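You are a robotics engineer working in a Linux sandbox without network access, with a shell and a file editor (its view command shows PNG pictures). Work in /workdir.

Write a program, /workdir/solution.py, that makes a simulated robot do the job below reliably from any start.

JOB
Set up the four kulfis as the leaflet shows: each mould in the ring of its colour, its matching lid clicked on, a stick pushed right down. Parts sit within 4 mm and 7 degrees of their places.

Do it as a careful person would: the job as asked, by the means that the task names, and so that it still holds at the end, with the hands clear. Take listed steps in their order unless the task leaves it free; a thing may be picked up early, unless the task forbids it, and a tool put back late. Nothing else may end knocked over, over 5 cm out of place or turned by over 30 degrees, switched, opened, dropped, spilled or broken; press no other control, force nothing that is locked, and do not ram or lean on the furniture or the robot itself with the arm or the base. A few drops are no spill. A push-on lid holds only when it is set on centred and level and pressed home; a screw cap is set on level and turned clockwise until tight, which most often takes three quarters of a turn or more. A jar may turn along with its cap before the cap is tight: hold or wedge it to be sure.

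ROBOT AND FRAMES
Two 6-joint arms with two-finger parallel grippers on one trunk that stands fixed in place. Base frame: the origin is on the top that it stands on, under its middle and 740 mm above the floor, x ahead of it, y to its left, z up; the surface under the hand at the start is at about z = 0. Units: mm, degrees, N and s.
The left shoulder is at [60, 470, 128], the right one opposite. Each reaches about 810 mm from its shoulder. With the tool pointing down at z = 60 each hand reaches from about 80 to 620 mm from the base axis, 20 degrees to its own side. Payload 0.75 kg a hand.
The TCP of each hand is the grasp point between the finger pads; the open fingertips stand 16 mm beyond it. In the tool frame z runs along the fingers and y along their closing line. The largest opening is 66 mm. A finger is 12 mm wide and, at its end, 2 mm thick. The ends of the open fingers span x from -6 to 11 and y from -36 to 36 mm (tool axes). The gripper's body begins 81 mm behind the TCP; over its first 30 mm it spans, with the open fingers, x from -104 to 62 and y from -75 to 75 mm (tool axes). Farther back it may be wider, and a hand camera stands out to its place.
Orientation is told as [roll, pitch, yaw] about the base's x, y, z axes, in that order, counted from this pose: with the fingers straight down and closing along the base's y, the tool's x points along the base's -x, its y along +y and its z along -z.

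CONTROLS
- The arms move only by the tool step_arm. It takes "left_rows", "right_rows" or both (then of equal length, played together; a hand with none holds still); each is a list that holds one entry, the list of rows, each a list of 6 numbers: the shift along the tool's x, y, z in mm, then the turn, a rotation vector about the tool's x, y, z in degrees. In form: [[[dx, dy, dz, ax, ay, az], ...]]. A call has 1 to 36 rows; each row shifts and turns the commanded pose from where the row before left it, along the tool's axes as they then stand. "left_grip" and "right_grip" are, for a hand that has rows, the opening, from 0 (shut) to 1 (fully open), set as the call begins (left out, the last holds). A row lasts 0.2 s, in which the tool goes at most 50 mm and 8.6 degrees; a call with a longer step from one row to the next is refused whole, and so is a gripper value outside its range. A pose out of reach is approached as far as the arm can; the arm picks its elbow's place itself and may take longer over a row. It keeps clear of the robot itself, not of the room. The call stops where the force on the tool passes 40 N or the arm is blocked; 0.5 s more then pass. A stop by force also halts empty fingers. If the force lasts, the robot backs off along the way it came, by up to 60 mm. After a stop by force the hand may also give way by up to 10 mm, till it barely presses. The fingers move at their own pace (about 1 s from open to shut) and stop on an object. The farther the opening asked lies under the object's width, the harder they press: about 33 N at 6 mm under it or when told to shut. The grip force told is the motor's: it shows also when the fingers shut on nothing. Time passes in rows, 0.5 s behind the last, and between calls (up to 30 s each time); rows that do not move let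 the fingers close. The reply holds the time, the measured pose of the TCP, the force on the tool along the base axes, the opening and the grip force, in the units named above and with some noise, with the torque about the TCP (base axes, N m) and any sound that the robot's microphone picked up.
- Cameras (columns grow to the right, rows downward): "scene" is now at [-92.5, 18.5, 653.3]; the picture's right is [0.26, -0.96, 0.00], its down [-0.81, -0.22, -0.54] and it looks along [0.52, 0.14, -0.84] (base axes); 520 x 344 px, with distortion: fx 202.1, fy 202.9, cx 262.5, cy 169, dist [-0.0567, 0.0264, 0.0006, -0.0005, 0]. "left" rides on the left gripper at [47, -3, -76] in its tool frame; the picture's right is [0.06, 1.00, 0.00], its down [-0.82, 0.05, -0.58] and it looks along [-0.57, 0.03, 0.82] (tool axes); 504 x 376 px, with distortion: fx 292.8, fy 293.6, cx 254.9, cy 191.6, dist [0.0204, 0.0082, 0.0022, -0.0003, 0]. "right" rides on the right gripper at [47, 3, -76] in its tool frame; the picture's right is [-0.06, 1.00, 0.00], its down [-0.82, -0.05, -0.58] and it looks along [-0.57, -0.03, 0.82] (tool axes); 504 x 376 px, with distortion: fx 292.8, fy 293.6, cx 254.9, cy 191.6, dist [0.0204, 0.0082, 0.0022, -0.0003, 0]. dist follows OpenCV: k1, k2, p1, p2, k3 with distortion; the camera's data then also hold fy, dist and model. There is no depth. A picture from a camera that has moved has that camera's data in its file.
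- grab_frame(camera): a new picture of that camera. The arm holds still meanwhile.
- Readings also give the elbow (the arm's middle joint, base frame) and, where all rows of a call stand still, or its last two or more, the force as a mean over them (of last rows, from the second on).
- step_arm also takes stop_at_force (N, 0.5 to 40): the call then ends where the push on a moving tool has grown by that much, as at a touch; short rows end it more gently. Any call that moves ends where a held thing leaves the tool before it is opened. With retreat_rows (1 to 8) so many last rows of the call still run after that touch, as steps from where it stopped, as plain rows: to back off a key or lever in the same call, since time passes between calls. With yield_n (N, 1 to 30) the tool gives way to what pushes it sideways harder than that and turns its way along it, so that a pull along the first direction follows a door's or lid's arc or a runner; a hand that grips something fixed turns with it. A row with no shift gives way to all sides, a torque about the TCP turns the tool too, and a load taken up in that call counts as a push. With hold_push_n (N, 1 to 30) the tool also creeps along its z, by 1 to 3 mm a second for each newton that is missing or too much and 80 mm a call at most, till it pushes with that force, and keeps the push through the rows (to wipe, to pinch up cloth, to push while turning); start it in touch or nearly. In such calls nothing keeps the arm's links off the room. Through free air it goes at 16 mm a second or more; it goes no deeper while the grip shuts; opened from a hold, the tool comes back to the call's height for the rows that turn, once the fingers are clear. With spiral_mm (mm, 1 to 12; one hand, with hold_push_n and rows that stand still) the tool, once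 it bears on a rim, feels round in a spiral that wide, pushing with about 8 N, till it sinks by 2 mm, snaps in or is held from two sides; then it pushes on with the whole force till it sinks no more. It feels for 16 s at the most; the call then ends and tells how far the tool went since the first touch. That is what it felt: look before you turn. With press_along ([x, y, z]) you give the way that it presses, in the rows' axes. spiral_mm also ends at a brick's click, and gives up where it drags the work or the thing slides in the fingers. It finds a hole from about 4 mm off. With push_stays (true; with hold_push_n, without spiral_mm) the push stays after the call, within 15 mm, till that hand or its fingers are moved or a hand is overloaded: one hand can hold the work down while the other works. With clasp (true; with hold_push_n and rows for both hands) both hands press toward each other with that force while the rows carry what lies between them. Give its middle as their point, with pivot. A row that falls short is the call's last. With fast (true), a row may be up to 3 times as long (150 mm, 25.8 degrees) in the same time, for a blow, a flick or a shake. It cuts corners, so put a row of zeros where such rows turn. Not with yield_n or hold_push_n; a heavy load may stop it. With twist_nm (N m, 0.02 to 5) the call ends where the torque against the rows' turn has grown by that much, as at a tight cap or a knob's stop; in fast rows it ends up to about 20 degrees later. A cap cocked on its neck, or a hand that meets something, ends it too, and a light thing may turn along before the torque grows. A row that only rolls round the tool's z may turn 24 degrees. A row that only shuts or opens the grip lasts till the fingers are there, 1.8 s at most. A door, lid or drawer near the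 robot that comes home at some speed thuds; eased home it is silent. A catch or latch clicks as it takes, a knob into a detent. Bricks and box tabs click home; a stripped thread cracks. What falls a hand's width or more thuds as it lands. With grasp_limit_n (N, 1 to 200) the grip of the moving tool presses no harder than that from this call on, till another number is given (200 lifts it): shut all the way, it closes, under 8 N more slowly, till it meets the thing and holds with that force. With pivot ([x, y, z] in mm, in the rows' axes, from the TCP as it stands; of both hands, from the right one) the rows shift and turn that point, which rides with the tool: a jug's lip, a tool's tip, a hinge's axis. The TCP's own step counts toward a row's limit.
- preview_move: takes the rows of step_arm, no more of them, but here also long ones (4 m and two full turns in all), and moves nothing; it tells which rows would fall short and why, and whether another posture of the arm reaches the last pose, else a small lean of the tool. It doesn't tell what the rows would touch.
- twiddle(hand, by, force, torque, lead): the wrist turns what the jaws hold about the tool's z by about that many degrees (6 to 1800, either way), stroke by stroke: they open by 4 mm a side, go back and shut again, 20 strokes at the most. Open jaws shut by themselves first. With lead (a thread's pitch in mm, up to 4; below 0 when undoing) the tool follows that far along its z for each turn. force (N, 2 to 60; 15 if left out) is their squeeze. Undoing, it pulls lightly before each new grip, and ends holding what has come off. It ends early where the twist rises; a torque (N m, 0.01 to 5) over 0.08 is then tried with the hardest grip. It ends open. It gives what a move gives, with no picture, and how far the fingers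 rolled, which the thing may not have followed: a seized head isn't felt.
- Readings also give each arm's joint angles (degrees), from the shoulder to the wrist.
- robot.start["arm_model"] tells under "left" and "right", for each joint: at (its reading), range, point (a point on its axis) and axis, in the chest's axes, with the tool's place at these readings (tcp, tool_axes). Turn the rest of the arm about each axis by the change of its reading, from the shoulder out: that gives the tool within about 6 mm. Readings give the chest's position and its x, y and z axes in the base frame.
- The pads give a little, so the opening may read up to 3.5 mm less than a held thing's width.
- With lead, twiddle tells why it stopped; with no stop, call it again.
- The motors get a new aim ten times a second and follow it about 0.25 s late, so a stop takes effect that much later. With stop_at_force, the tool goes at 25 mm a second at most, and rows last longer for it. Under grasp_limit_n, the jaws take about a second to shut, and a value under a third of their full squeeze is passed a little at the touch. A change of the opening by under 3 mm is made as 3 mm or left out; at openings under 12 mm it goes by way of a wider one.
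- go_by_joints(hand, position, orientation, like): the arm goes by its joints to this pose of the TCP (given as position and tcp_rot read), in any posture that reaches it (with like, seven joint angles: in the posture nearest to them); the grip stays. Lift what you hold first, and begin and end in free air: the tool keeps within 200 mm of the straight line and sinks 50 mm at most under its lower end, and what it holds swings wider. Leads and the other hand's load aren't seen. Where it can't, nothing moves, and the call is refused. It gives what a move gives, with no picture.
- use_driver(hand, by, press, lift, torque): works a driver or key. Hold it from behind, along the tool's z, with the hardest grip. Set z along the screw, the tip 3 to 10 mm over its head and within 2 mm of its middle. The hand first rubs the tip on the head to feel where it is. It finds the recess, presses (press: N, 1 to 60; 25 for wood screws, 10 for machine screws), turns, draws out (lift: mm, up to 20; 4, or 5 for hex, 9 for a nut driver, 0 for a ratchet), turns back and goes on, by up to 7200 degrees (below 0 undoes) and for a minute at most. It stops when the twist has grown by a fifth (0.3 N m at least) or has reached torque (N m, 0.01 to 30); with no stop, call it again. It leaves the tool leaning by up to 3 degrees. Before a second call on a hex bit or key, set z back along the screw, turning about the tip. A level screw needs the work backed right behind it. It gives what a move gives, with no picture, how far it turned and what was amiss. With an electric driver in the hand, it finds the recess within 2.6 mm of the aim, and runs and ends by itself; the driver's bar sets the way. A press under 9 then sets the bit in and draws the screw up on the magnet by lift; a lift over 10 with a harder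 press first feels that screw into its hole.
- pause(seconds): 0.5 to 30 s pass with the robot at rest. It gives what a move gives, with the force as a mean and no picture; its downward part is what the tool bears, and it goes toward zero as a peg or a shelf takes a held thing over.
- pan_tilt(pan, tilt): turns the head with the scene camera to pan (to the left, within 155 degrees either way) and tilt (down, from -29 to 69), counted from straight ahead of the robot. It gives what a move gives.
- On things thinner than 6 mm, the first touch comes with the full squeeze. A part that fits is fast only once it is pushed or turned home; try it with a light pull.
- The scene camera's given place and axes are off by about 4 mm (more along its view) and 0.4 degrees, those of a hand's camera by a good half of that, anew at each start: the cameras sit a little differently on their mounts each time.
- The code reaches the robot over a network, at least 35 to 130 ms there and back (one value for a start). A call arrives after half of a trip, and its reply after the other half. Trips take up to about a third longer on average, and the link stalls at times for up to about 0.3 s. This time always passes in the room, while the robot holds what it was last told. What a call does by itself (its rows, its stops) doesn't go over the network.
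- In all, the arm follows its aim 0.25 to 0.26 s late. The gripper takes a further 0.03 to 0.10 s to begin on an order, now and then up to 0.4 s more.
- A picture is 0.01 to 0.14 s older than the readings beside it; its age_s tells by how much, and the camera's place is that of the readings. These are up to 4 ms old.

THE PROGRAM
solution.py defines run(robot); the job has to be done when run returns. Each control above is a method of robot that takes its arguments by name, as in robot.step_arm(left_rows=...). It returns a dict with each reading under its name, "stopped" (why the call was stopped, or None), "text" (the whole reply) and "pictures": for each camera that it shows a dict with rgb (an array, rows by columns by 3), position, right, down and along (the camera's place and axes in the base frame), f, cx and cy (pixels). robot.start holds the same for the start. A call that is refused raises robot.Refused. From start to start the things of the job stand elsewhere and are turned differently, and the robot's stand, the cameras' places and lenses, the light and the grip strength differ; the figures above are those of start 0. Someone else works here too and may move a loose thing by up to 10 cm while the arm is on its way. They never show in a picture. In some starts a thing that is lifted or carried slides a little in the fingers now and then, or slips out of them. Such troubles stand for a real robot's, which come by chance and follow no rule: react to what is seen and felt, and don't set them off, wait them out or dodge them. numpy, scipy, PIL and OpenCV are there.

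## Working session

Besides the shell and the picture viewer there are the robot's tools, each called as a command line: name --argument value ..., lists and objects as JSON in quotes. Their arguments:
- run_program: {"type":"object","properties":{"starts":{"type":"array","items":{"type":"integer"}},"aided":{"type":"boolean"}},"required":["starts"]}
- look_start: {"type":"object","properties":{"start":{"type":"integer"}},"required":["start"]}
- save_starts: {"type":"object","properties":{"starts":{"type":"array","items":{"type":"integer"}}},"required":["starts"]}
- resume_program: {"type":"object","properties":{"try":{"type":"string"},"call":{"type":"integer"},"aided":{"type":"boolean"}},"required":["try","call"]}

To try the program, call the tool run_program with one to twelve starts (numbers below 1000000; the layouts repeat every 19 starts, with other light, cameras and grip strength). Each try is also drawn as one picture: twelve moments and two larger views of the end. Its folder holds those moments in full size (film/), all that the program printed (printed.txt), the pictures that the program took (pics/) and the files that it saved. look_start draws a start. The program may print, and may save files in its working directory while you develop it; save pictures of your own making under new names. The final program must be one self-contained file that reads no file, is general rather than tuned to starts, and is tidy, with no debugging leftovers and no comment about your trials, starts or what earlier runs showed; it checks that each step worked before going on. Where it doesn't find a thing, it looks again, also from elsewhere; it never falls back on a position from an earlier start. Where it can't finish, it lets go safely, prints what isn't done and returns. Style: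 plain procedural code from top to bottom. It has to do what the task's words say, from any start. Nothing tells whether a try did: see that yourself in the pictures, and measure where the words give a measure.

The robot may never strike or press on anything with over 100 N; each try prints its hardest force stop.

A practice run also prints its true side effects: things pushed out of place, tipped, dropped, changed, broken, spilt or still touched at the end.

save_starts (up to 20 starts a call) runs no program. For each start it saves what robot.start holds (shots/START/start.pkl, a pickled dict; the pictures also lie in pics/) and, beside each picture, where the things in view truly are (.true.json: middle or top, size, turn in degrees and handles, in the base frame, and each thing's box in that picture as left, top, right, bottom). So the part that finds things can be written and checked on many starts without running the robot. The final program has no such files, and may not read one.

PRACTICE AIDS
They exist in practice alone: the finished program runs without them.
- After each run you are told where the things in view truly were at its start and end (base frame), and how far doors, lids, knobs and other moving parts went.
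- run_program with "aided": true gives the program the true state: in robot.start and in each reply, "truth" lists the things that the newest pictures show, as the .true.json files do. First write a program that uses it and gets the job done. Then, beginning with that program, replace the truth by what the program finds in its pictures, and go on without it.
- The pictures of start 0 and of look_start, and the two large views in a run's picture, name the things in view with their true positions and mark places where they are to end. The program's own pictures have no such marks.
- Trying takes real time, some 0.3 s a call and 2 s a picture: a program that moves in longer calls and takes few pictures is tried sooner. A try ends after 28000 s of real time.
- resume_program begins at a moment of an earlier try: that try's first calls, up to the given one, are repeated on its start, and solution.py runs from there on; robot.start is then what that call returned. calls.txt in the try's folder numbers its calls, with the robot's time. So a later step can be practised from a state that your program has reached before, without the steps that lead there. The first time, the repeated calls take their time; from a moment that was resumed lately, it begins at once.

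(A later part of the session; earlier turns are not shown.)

View /workdir/v/sc_a.png

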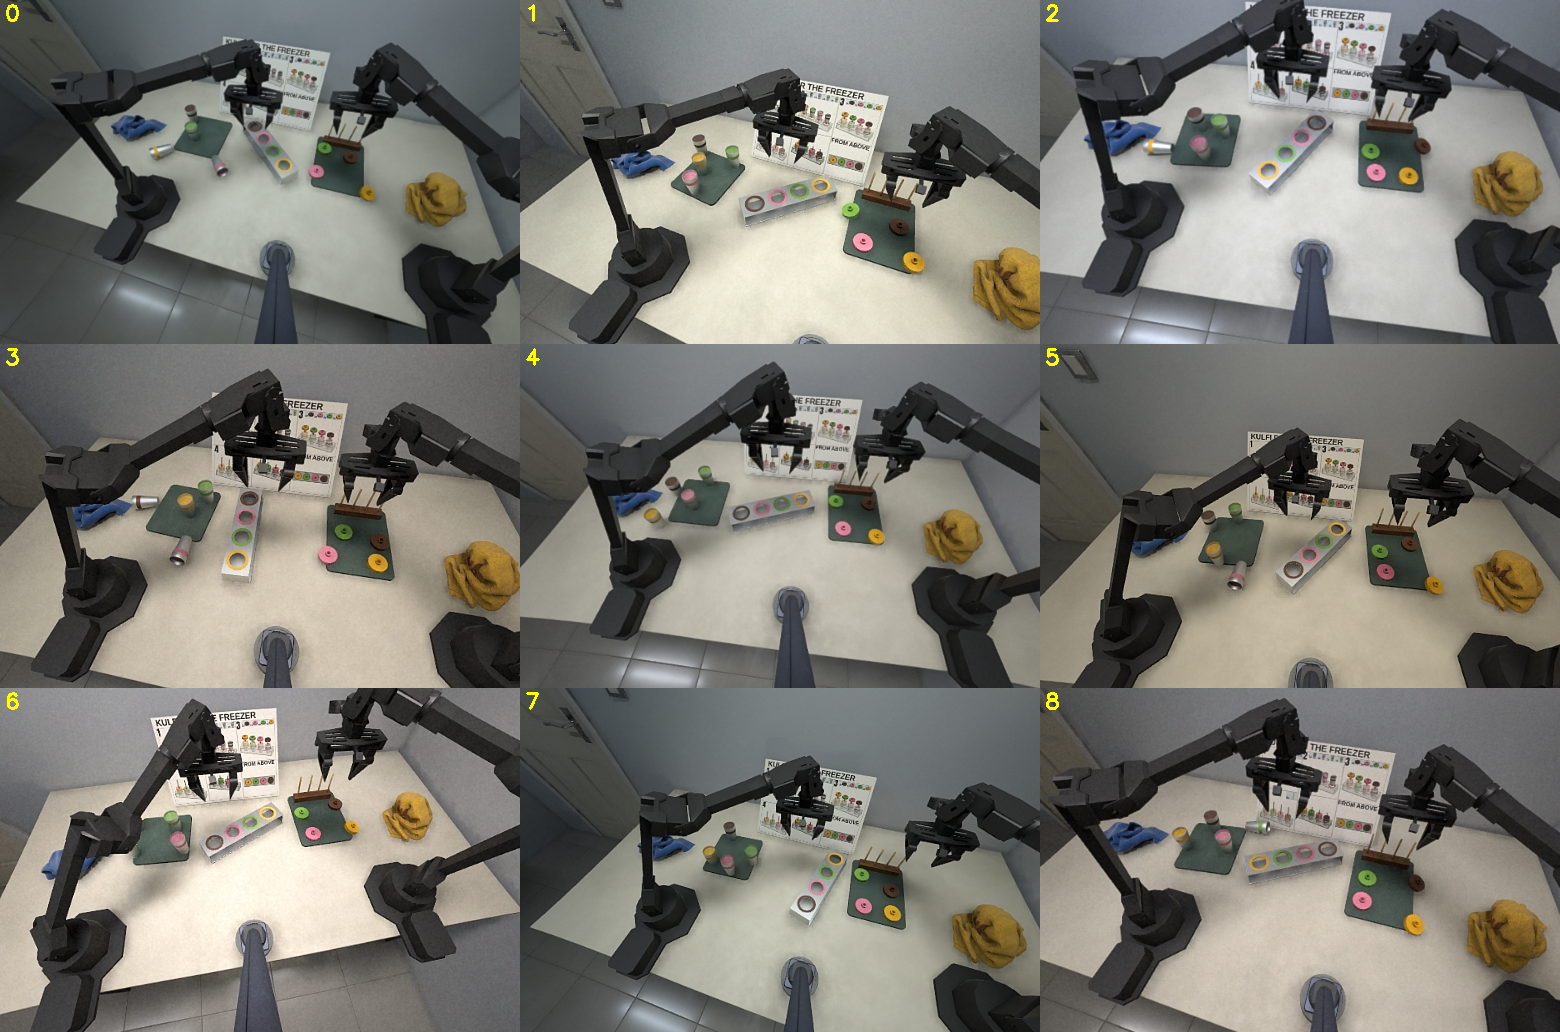

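View /workdir/v/sc_b.png

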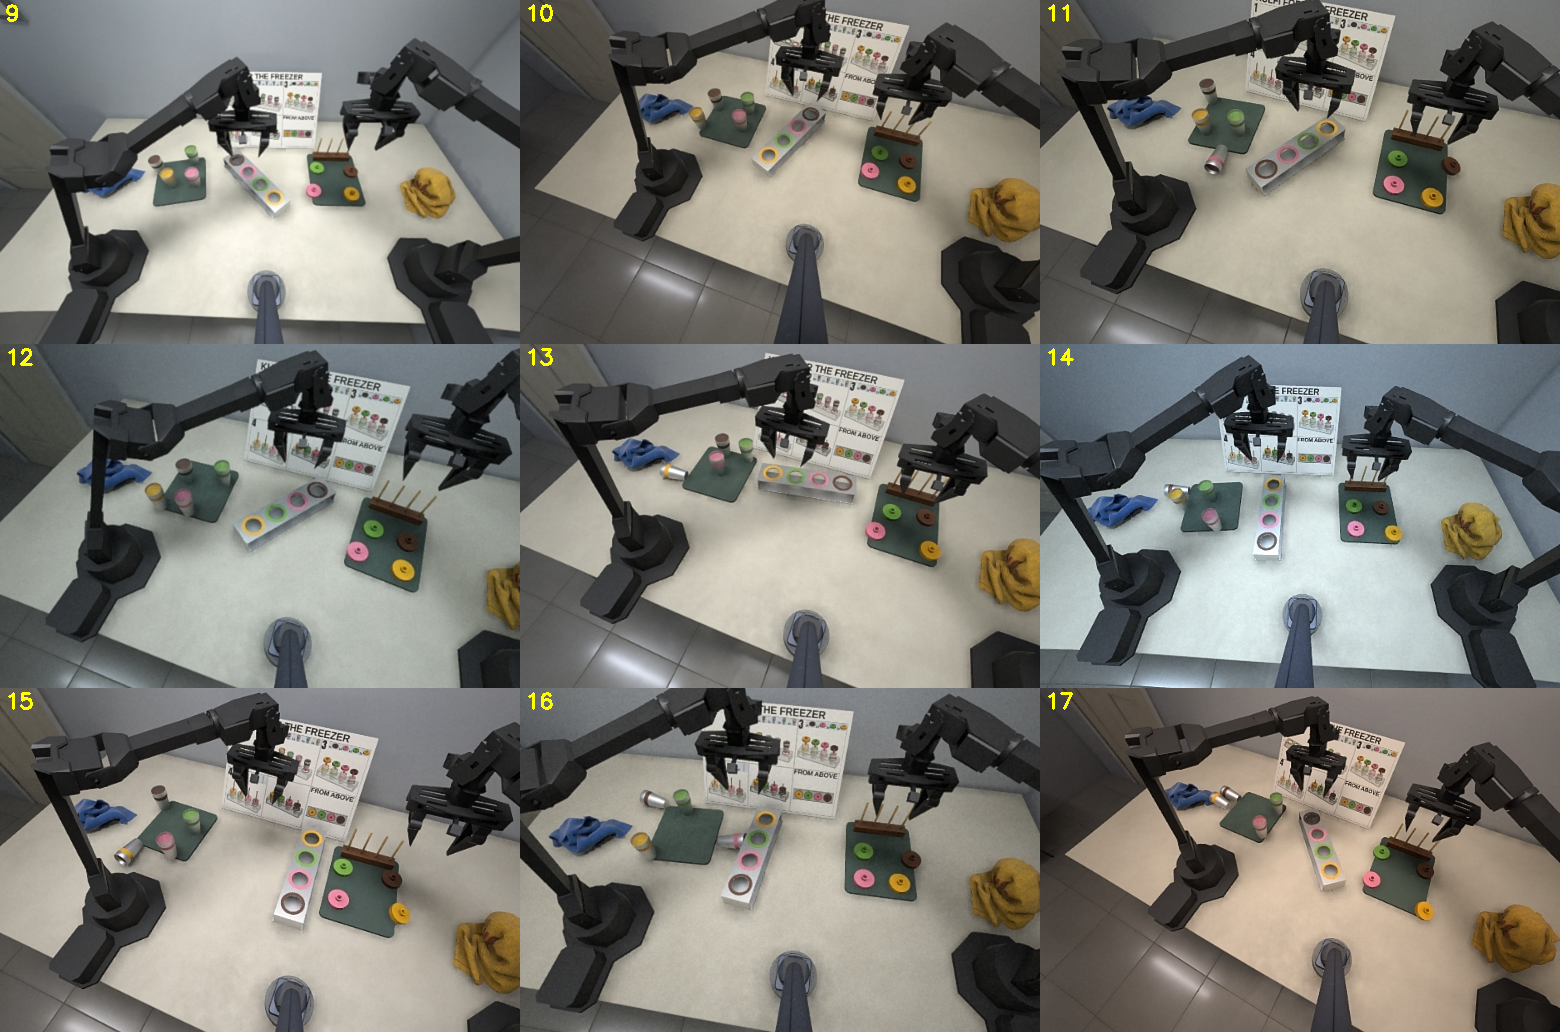

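```bash
mkdir -p /workdir/dev && cd /workdir && cat > dev/base0.py <<'EOF'
import numpy as np, pickle, cv2
from scipy.spatial.transform import Rotation as Rot
DOWN = np.diag([-1.0, 1.0, -1.0])
S = {}
def rpy(r, p, y): return Rot.from_euler('xyz', [r, p, y], degrees=True).as_matrix() @ DOWN
def read(h): return np.array(S['last'][h + '_position']), rpy(*S['last'][h + '_tcp_rot'])
def init(robot):
    S['robot'] = robot; S['last'] = robot.start; S['n'] = 0
    S['cmd'] = {h: read(h) for h in ('left', 'right')}
def rows_to(h, p, R, step=40, turn=8, n=None):
    p0, R0 = S['cmd'][h]
    rv = Rot.from_matrix(R0.T @ R).as_rotvec(degrees=True)
    n = n or int(max(1, np.ceil(np.linalg.norm(p - p0) / step), np.ceil(np.linalg.norm(rv) / turn)))
    rows = []; Rk = R0
    for k in range(n):
        rows.append([float(v) for v in np.r_[Rk.T @ (p - p0) / n, rv / n]])
        Rk = Rk @ Rot.from_rotvec(rv / n, degrees=True).as_matrix()
    return rows
def move(h, p, R, grip=None, step=40, still=0, **kw):
    p = np.array(p, float)
    rows = rows_to(h, p, R, step) + [[0.0] * 6] * still
    a = {h + '_rows': [rows]}
    if grip is not None: a[h + '_grip'] = grip
    r = S['robot'].step_arm(**a, **kw); S['last'] = r; S['cmd'][h] = (p, R)
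    q, Q = read(h)
    print('move', h, p.round(1), 'err', (q - p).round(1), Rot.from_matrix(Q @ R.T).as_rotvec(degrees=True).round(1), 'F', r[h + '_force'], 'gap', r[h+'_finger_gap'], 'stop', r['stopped'], 'pics', list(r.get('pictures', {})), 't', r['time'])
    return r
def snap(cam, tag=''):
    r = S['robot'].grab_frame(camera=cam)
    S['n'] += 1
    d = dict(r); d['last'] = {k: v for k, v in S['last'].items() if k != 'pictures'}
    pickle.dump(d, open('snap_%03d_%s_%s.pkl' % (S['n'], cam, tag), 'wb'))
    return r
EOF
cat dev/base0.py > solution.py; cat >> solution.py <<'EOF'
def run(robot):
    init(robot)
    r = move('right', [250, -330, 300], rpy(0, 0, 0)); print(r['text']); print(r.keys())
    move('left', [330, 170, 260], rpy(0, -40, 0))
    r = snap('left', 'leaf'); print(r['text']); print(r.keys())
    move('left', [450, 260, 230], rpy(0, -40, 0)); snap('left', 'leaf2')
    move('left', [450, 110, 230], rpy(0, -40, 0)); snap('left', 'leaf3')
    move('left', [440, 110, 130], rpy(0, -30, 0)); snap('left', 'leaf4')
    move('left', [440, 260, 130], rpy(0, -30, 0)); snap('left', 'leaf5')
    move('left', [340, 429, 160], rpy(0, 0, 0))
    move('left', [340, 429, 125], rpy(0, 0, 0)); snap('left', 'mould')
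    move('left', [262, 300, 150], rpy(0, 0, 0))
    move('left', [262, 285, 80], rpy(0, 0, 0)); snap('left', 'lying')
    move('left', [262, 285, 80], rpy(0, 0, -50)); snap('left', 'lying')
    move('left', [300, 200, 180], rpy(0, 0, 0))
    move('left', [360, 110, 120], rpy(0, 0, -45)); snap('left', 'stand')
    move('left', [300, 400, 330], rpy(0, 0, 0))
    r = robot.pan_tilt(pan=10, tilt=55); print(r['text'])
    snap('scene', 'all')
    move('right', [330, -72, 150], rpy(0, 0, 0))
    move('right', [330, -72, 60], rpy(0, 0, 0)); snap('right', 'lid')
    move('right', [330, -72, 180], rpy(0, 0, 0))
    move('right', [450, -135, 165], rpy(0, 0, 0)); snap('right', 'stick')
    move('right', [490, -135, 150], rpy(0, 0, 0)); snap('right', 'stick')
    move('right', [490, -135, 150], rpy(0, 0, 70)); snap('right', 'stick')
EOF
```

```text
(no output)
```

run_program --starts '[0]' --aided true

```text
start 0: the program ran to its end; ended at 33 s after 35 calls; force stops 0; side effects: none; picture: runs/003_start0/film.png
truly, at the start (base frame, mm): kulfi stand middle [381.0, 124.0, 25.0], turned 45.0 degrees; mango mould middle [264.0, 530.0, 19.0], turned 51.0 degrees; bamboo stick middle [490.0, -95.0, 67.0], turned -90.0 degrees; pistachio mould middle [362.0, 429.0, 49.0], turned 84.0 degrees; bamboo stick middle [490.0, -135.0, 67.0], turned -90.0 degrees; rose mould middle [261.0, 285.0, 19.0], turned -51.0 degrees; bamboo stick middle [490.0, -175.0, 67.0], turned -90.0 degrees; chocolate mould middle [449.0, 475.0, 49.0], turned 39.0 degrees; bamboo stick middle [490.0, -215.0, 67.0], turned -90.0 degrees; yellow mould lid middle [291.0, -261.0, 16.0], turned 31.0 degrees; green mould lid middle [447.0, -90.0, 20.0], turned -2.0 degrees;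 pink mould lid middle [330.0, -72.0, 20.0], turned 69.0 degrees; brown mould lid middle [431.0, -193.0, 20.0], turned 161.0 degrees; stick board middle [395.0, -155.0, 17.0], turned -90.0 degrees; mould board middle [391.0, 406.0, 5.0], turned -91.0 degrees; kulfi leaflet middle [635.0, 186.0, 133.0], turned -91.0 degrees
truly, at the end (base frame, mm): kulfi stand middle [381.0, 124.0, 25.0], turned 45.0 degrees; mango mould middle [264.0, 530.0, 19.0], turned 51.0 degrees; bamboo stick middle [490.0, -95.0, 67.0], turned -90.0 degrees; pistachio mould middle [362.0, 429.0, 49.0], turned 84.0 degrees; bamboo stick middle [490.0, -135.0, 67.0], turned -90.0 degrees; rose mould middle [261.0, 285.0, 19.0], turned -51.0 degrees; bamboo stick middle [490.0, -175.0, 67.0], turned -90.0 degrees; chocolate mould middle [449.0, 475.0, 49.0], turned 39.0 degrees; bamboo stick middle [490.0, -215.0, 67.0], turned -90.0 degrees; yellow mould lid middle [291.0, -261.0, 16.0], turned 31.0 degrees; green mould lid middle [447.0, -90.0, 20.0], turned -2.0 degrees; pink mould lid middle [330.0, -72.0, 20.0], turned 69.0 degrees; brown mould lid middle [431.0, -193.0, 20.0], turned 161.0 degrees; stick board middle [395.0, -155.0, 17.0], turned -90.0 degrees; mould board middle [391.0, 406.0, 5.0], turned -91.0 degrees; kulfi leaflet middle [635.0, 186.0, 133.0], turned -91.0 degrees
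 [] t 7.6
move left [440. 260. 130.] err [ 0.7 -2.7 -2.4] [0.1 0.3 0.4] F [2.4, -2.0, 0.9] gap 65.9 stop None pics [] t 9.0
move left [340. 429. 160.] err [ 1.7 -2.  -1.6] [-0.6 -0.2 -0. ] F [2.9, -0.1, 0.5] gap 65.9 stop None pics [] t 10.6
move left [340. 429. 125.] err [ 0.8 -1.9  3.9] [-0.8 -0.5 -0. ] F [0.9, -1.3, 1.2] gap 65.9 stop None pics [] t 11.4
move left [262. 300. 150.] err [-1.9  2.7 -4.1] [ 0.   0.5 -0.1] F [-0.1, -0.2, -2.3] gap 65.9 stop None pics [] t 12.8
move left [262. 285.  80.] err [ 1.9 -0.4  4.6] [-0.8 -0.6  0.1] F [0.2, -0.1, 1.2] gap 65.9 stop None pics [] t 13.7
move left [262. 285.  80.] err [ 1.6 -0.2  2.2] [-0.5 -0.5  0.9] F [0.4, -0.5, 1.0] gap 65.9 stop None pics [] t 15.7
move left [300. 200. 180.] err [-1.6  3.2  0.1] [-0.1 -0.1 -0.3] F [-2.3, 2.7, -0.4] gap 65.9 stop None pics [] t 17.7
move left [360. 110. 120.] err [-0.1  4.8  1.3] [0.3 0.3 0.6] F [-2.7, 2.9, -1.0] gap 65.9 stop None pics [] t 19.4
move left [300. 400. 330.] err [-0.6 -0.8 -5.5] [-0.3  0.6  0. ] F [0.3, -0.6, -2.0] gap 65.9 stop None pics [] t 22.0
time: 23.1
left_position: [299.1, 399.4, 325.0]
left_tcp_rot: [-0.3, 0.6, -0.1]
left_force: [-0.3, -0.8, -2.0]
left_wrist_torque: [-0.01, -0.02, 0.07]
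left_finger_gap: 65.9
left_finger_force: 0.1
left_joint angles: [16.1, -17.6, 0.0, 89.6, 0.5, 108.6, 16.1]
left_elbow: [27.0, 479.1, 431.9]
right_position: [249.2, -330.9, 298.1]
right_tcp_rot: [0.4, -0.1, -0.2]
right_force: [0.2, 1.6, 0.7]
right_wrist_torque: [0.01, -0.01, -0.04]
right_finger_gap: 65.9
right_finger_force: 0.1
right_joint angles: [36.0, -22.2, 0.0, 98.8, 0.3, 103.1, 36.3]
right_elbow: [13.1, -503.8, 427.9]
chest position: [-0.1, 0.1, 127.8]
chest axes: [[1.0, 0.0, 0.0], [0.0, 1.0, 0.0], [0.0, 0.0, 1.0]]
head pan, tilt: [10.1, 55.0]
move right [330. -72. 150.] err [ 0.1 -4.   0.4] [-0.1  0.1 -0.2] F [-1.4, -3.9, -1.3] gap 65.9 stop None pics [] t 25.3
move right [330. -72.  60.] err [2.8 1.2 6.1] [ 0.6 -0.4 -0.1] F [0.8, 0.5, 1.6] gap 65.9 stop None pics [] t 26.5
move right [330. -72. 180.] err [  1.6  -2.6 -11.3] [-1.1  0.7 -0.3] F [0.4, 0.3, -1.3] gap 65.9 stop None pics [] t 27.7
move right [ 450. -135.  165.] err [-1.3 -2.8  0.2] [ 0.   0.1 -0.6] F [-3.3, -4.5, -1.3] gap 65.9 stop None pics [] t 29.0
move right [ 490. -135.  150.] err [-1.6 -0.9  0.9] [ 0.   0.3 -0.4] F [-5.3, -4.3, -2.2] gap 65.9 stop None pics [] t 30.0
move right [ 490. -135.  150.] err [0.7 0.3 0.3] [ 0.2 -0.1 -0.4] F [2.2, 1.7, 1.6] gap 65.9 stop None pics [] t 32.5
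```

```bash
cd /workdir; ls -R runs/003_start0 | head -80; head -60 runs/003_start0/printed.txt; cat runs/003_start0/calls.txt | head
```

```text
runs/003_start0:
calls.txt
film
film.png
pics
printed.txt
snap_001_left_leaf.pkl
snap_002_left_leaf2.pkl
snap_003_left_leaf3.pkl
snap_004_left_leaf4.pkl
snap_005_left_leaf5.pkl
snap_006_left_mould.pkl
snap_007_left_lying.pkl
snap_008_left_lying.pkl
snap_009_left_stand.pkl
snap_010_scene_all.pkl
snap_011_right_lid.pkl
snap_012_right_stick.pkl
snap_013_right_stick.pkl
snap_014_right_stick.pkl
solution.py

runs/003_start0/film:
00_0s.png
01_5s.png
02_5s.png
03_11s.png
04_16s.png
05_16s.png
06_22s.png
07_22s.png
08_23s.png
09_29s.png
10_29s.png
11_33s.png

runs/003_start0/pics:
000_left.json
000_left.png
000_right.json
000_right.png
000_scene.json
000_scene.png
003_left.json
003_left.png
006_left.json
006_left.png
008_left.json
008_left.png
010_left.json
010_left.png
012_left.json
012_left.png
016_left.json
016_left.png
019_left.json
019_left.png
022_left.json
022_left.png
025_left.json
025_left.png
029_scene.json
029_scene.png
032_right.json
032_right.png
036_right.json
036_right.png
038_right.json
038_right.png
040_right.json
040_right.png
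move right [ 250. -330.  300.] err [ 0.9  0.3 -0.2] [ 0.5 -0.3 -0.2] F [1.7, 0.8, 2.1] gap 65.9 stop None pics [] t 1.9
time: 1.9
left_position: [317.2, 156.0, 221.5]
left_tcp_rot: [1.1, 0.8, -0.3]
left_force: [-0.9, 1.7, -0.5]
left_wrist_torque: [-0.06, -0.01, -0.02]
left_finger_gap: 65.9
left_finger_force: 0.0
left_joint angles: [50.7, 10.0, 0.0, 78.4, 0.0, 93.0, 50.3]
left_elbow: [130.0, 384.2, 413.0]
right_position: [250.9, -329.7, 299.8]
right_tcp_rot: [0.5, -0.3, -0.2]
right_force: [1.7, 0.8, 2.1]
right_wrist_torque: [-0.04, -0.04, -0.06]
right_finger_gap: 65.9
right_finger_force: 0.0
right_joint angles: [36.1, -21.8, 0.0, 98.2, 0.3, 103.2, 36.3]
right_elbow: [14.0, -502.9, 428.9]
right joints allow a turn about the tool's z of: [140.0, -210.0]
chest position: [-0.1, 0.1, 127.8]
chest axes: [[1.0, 0.0, 0.0], [0.0, 1.0, 0.0], [0.0, 0.0, 1.0]]
head pan, tilt: [15.3, 57.6]
dict_keys(['stopped', 'text', 'time', 'left_position', 'left_tcp_rot', 'left_force', 'left_wrist_torque', 'left_finger_gap', 'left_finger_force', 'left_joint angles', 'left_elbow', 'right_position', 'right_tcp_rot', 'right_force', 'right_wrist_torque', 'right_finger_gap', 'right_finger_force', 'right_joint angles', 'right_elbow', "right joints allow a turn about the tool's z of", 'chest position', 'chest axes', 'head pan, tilt', 'truth', 'pictures'])
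move left [330. 170. 260.] err [-0.1 -1.3 -2.5] [0.2 0.6 0.1] F [1.2, -2.9, 0.6] gap 65.9 stop None pics [] t 3.6
taken
dict_keys(['stopped', 'text', 'taken', 'truth', 'pictures'])
move left [450. 260. 230.] err [-2.5  0.6  4.9] [-0.5 -0.1  0.3] F [-0.6, 0.5, 0.2] gap 65.9 stop None pics [] t 5.0
move left [450. 110. 230.] err [-2.7  3.7 -1. ] [ 0.2  0.5 -0.3] F [-2.2, 3.6, -1.2] gap 65.9 stop None pics [] t 6.4
move left [440. 110. 130.] err [-0.1 -2.1  6.6] [-0.2 -0.6 -0.2] F [0.1, 0.2, 0.7] gap 65.9 stop None pics [] t 7.6
move left [440. 260. 130.] err [ 0.7 -2.7 -2.4] [0.1 0.3 0.4] F [2.4, -2.0, 0.9] gap 65.9 stop None pics [] t 9.0
move left [340. 429. 160.] err [ 1.7 -2.  -1.6] [-0.6 -0.2 -0. ] F [2.9, -0.1, 0.5] gap 65.9 stop None pics [] t 10.6
move left [340. 429. 125.] err [ 0.8 -1.9  3.9] [-0.8 -0.5 -0. ] F [0.9, -1.3, 1.2] gap 65.9 stop None pics [] t 11.4
move left [262. 300. 150.] err [-1.9  2.7 -4.1] [ 0.   0.5 -0.1] F [-0.1, -0.2, -2.3] gap 65.9 stop None pics [] t 12.8
move left [262. 285.  80.] err [ 1.9 -0.4  4.6] [-0.8 -0.6  0.1] F [0.2, -0.1, 1.2] gap 65.9 stop None pics [] t 13.7
move left [262. 285.  80.] err [ 1.6 -0.2  2.2] [-0.5 -0.5  0.9] F [0.4, -0.5, 1.0] gap 65.9 stop None pics [] t 15.7
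move left [300. 200. 180.] err [-1.6  3.2  0.1] [-0.1 -0.1 -0.3] F [-2.3, 2.7, -0.4] gap 65.9 stop None pics [] t 17.7
move left [360. 110. 120.] err [-0.1  4.8  1.3] [0.3 0.3 0.6] F [-2.7, 2.9, -1.0] gap 65.9 stop None pics [] t 19.4
move left [300. 400. 330.] err [-0.6 -0.8 -5.5] [-0.3  0.6  0. ] F [0.3, -0.6, -2.0] gap 65.9 stop None pics [] t 22.0
time: 23.1
left_position: [299.1, 399.4, 325.0]
left_tcp_rot: [-0.3, 0.6, -0.1]
left_force: [-0.3, -0.8, -2.0]
left_wrist_torque: [-0.01, -0.02, 0.07]
left_finger_gap: 65.9
left_finger_force: 0.1
left_joint angles: [16.1, -17.6, 0.0, 89.6, 0.5, 108.6, 16.1]
left_elbow: [27.0, 479.1, 431.9]
right_position: [249.2, -330.9, 298.1]
right_tcp_rot: [0.4, -0.1, -0.2]
right_force: [0.2, 1.6, 0.7]
right_wrist_torque: [0.01, -0.01, -0.04]
right_finger_gap: 65.9
right_finger_force: 0.1
right_joint angles: [36.0, -22.2, 0.0, 98.8, 0.3, 103.1, 36.3]
right_elbow: [13.1, -503.8, 427.9]
chest position: [-0.1, 0.1, 127.8]
chest axes: [[1.0, 0.0, 0.0], [0.0, 1.0, 0.0], [0.0, 0.0, 1.0]]
head pan, tilt: [10.1, 55.0]
move right [330. -72. 150.] err [ 0.1 -4.   0.4] [-0.1  0.1 -0.2] F [-1.4, -3.9, -1.3] gap 65.9 stop None pics [] t 25.3
move right [330. -72.  60.] err [2.8 1.2 6.1] [ 0.6 -0.4 -0.1] F [0.8, 0.5, 1.6] gap 65.9 stop None pics [] t 26.5
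1 1.9 s step_arm
2 3.6 s step_arm
3 3.7 s grab_frame
4 5.0 s step_arm
5 5.1 s grab_frame
6 6.4 s step_arm
7 6.5 s grab_frame
8 7.6 s step_arm
9 7.7 s grab_frame
10 9.0 s step_arm
```

View /workdir/runs/003_start0/film.png

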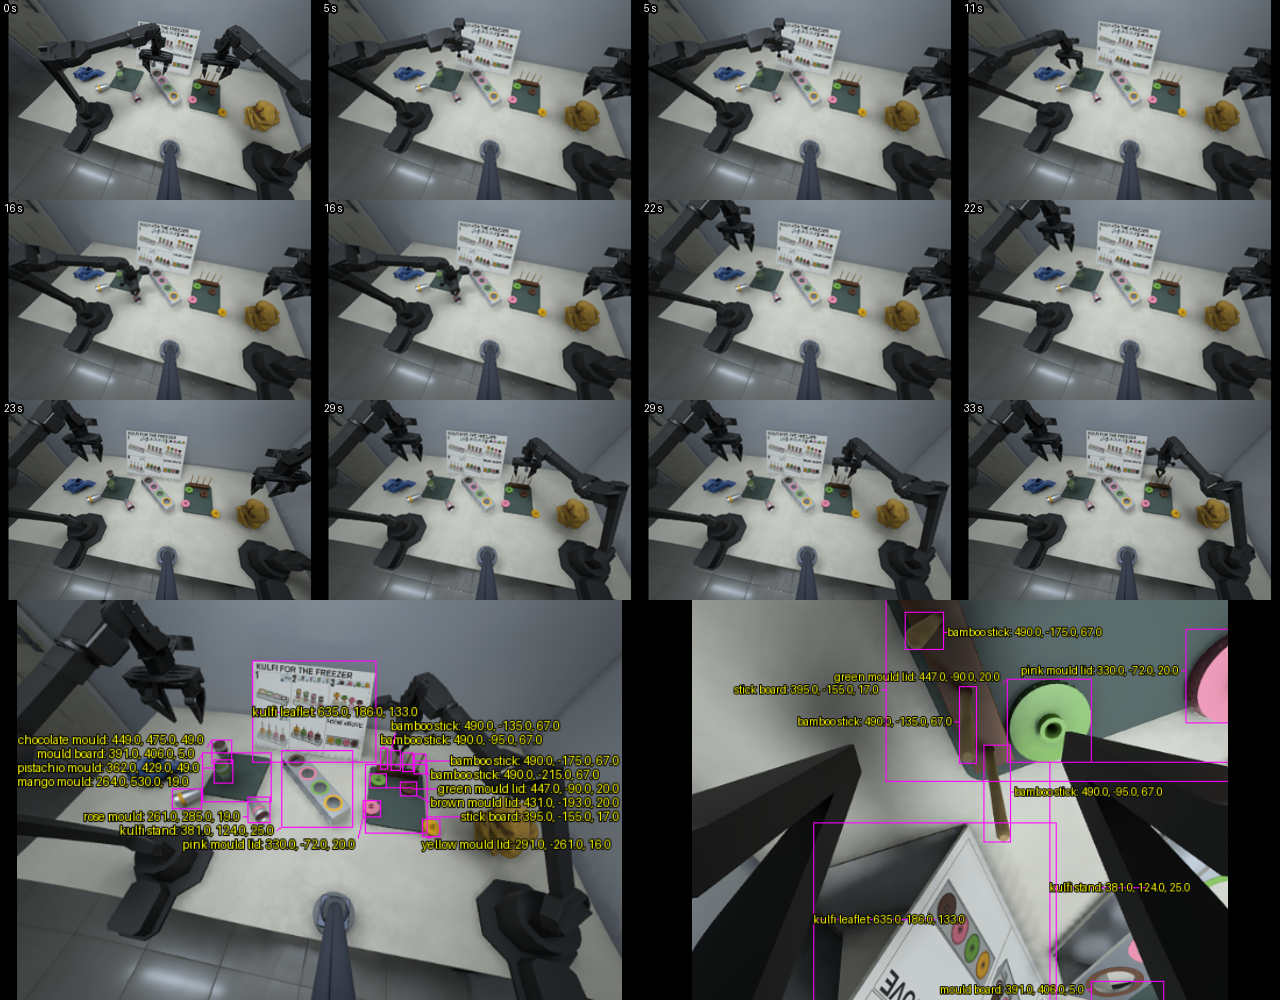

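```bash
cd /workdir; cat > dev/mont.py <<'EOF'
import sys,cv2,numpy as np,os
def mont(files,out,cols=3,scale=1,rot=False):
    ims=[]
    for f in files:
        im=cv2.imread(f) if isinstance(f,str) else f
        if rot: im=im[::-1,::-1].copy()
        im=cv2.resize(im,None,fx=scale,fy=scale,interpolation=cv2.INTER_CUBIC if scale>=1 else cv2.INTER_AREA)
        if isinstance(f,str): cv2.putText(im,os.path.basename(f)[:-4],(3,14),0,0.5,(0,255,255),1)
        ims.append(im)
    H=max(i.shape[0] for i in ims);W=max(i.shape[1] for i in ims)
    ims=[cv2.copyMakeBorder(i,0,H-i.shape[0],0,W-i.shape[1],0) for i in ims]
    while len(ims)%cols: ims.append(ims[0]*0)
    cv2.imwrite(out,np.vstack([np.hstack(ims[i:i+cols]) for i in range(0,len(ims),cols)]))
if __name__=='__main__':
    mont(sys.argv[4:],sys.argv[1],int(sys.argv[2]),abs(float(sys.argv[3])),float(sys.argv[3])<0)
EOF
P=runs/003_start0/pics; python3 dev/mont.py v/a.png 2 -1.7 $P/003_left.png $P/006_left.png $P/008_left.png $P/010_left.png;  python3 dev/mont.py v/b.png 2 1.7 $P/016_left.png $P/019_left.png $P/022_left.png $P/025_left.png; python3 dev/mont.py v/c.png 2 1.7 $P/032_right.png $P/036_right.png $P/038_right.png $P/040_right.png
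python3 -c "
import pickle
d=pickle.load(open('runs/003_start0/snap_006_left_mould.pkl','rb'))
print(d['truth']); print(d['taken'])"
```

```text
[{'name': 'kulfi stand', 'centre': [381.0, 124.0, 25.0], 'size': [300.0, 80.0, 49.0], 'yaw': 45.0, 'tilt': 0, 'foot_top_z': [0.0, 49.0]}, {'name': 'mango mould', 'centre': [264.0, 530.0, 19.0], 'size': [46.0, 46.0, 80.0], 'yaw': 51.0, 'tilt': 84, 'foot_top_z': [-17.0, 56.0]}, {'name': 'bamboo stick', 'centre': [490.0, -95.0, 67.0], 'size': [6.0, 6.0, 115.0], 'yaw': -90.0, 'tilt': 0, 'foot_top_z': [9.0, 124.0]}, {'name': 'pistachio mould', 'centre': [362.0, 429.0, 49.0], 'size': [46.0, 46.0, 80.0], 'yaw': 84.0, 'tilt': 0, 'foot_top_z': [9.0, 89.0]}, {'name': 'bamboo stick', 'centre': [490.0, -135.0, 67.0], 'size': [6.0, 6.0, 115.0], 'yaw': -90.0, 'tilt': 0, 'foot_top_z': [9.0, 124.0]}, {'name': 'rose mould', 'centre': [261.0, 285.0, 19.0], 'size': [46.0, 46.0, 80.0], 'yaw': -51.0, 'tilt': 84, 'foot_top_z': [-17.0, 56.0]}, {'name': 'bamboo stick', 'centre': [490.0, -175.0, 67.0], 'size': [6.0, 6.0, 115.0], 'yaw': -90.0, 'tilt': 0, 'foot_top_z': [9.0, 124.0]}, {'name': 'chocolate mould', 'centre': [449.0, 475.0, 49.0], 'size': [46.0, 46.0, 80.0], 'yaw': 39.0, 'tilt': 0, 'foot_top_z': [9.0, 89.0]}, {'name': 'bamboo stick', 'centre': [490.0, -215.0, 67.0], 'size': [6.0, 6.0, 115.0], 'yaw': -90.0, 'tilt': 0, 'foot_top_z': [9.0, 124.0]}, {'name': 'yellow mould lid', 'centre': [291.0, -261.0, 16.0], 'size': [54.0, 54.0, 21.0], 'yaw': 31.0, 'tilt': 13, 'foot_top_z': [-3.0, 35.0]}, {'name': 'green mould lid', 'centre': [447.0, -90.0, 20.0], 'size': [54.0, 54.0, 21.0], 'yaw': -2.0, 'tilt': 0, 'foot_top_z': [9.0, 30.0]}, {'name': 'pink mould lid', 'centre': [330.0, -72.0, 20.0], 'size': [54.0, 54.0, 21.0], 'yaw': 69.0, 'tilt': 0, 'foot_top_z':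 [9.0, 30.0]}, {'name': 'brown mould lid', 'centre': [431.0, -193.0, 20.0], 'size': [54.0, 54.0, 21.0], 'yaw': 161.0, 'tilt': 0, 'foot_top_z': [9.0, 30.0]}, {'name': 'mould board', 'centre': [391.0, 406.0, 5.0], 'size': [190.0, 200.0, 9.0], 'yaw': -91.0, 'tilt': 0, 'foot_top_z': [0.0, 9.0]}, {'name': 'blue napkin', 'centre': [342.0, 718.0, 25.0], 'corners': [[280.0, 710.0, 23.0], [407.0, 594.0, 3.0], [420.0, 655.0, 1.0], [338.0, 828.0, 1.0]], 'top_z': 68.0, 'own_corners': [[300.0, 726.0, 1.0], [338.0, 828.0, 1.0], [292.0, 737.0, 49.0], [407.0, 594.0, 3.0]], 'lies_open': 0.21}, {'name': 'yellow t-shirt', 'centre': [333.0, -491.0, 32.0], 'corners': [[232.0, -440.0, 4.0], [380.0, -609.0, 8.0], [432.0, -535.0, 2.0], [262.0, -391.0, 3.0]], 'top_z': 111.0, 'own_corners': [[254.0, -495.0, 1.0], [326.0, -487.0, 1.0], [382.0, -589.0, 1.0], [278.0, -414.0, 1.0]], 'lies_open': 0.21, 'neck': [417.0, -514.0, 5.0]}]
```

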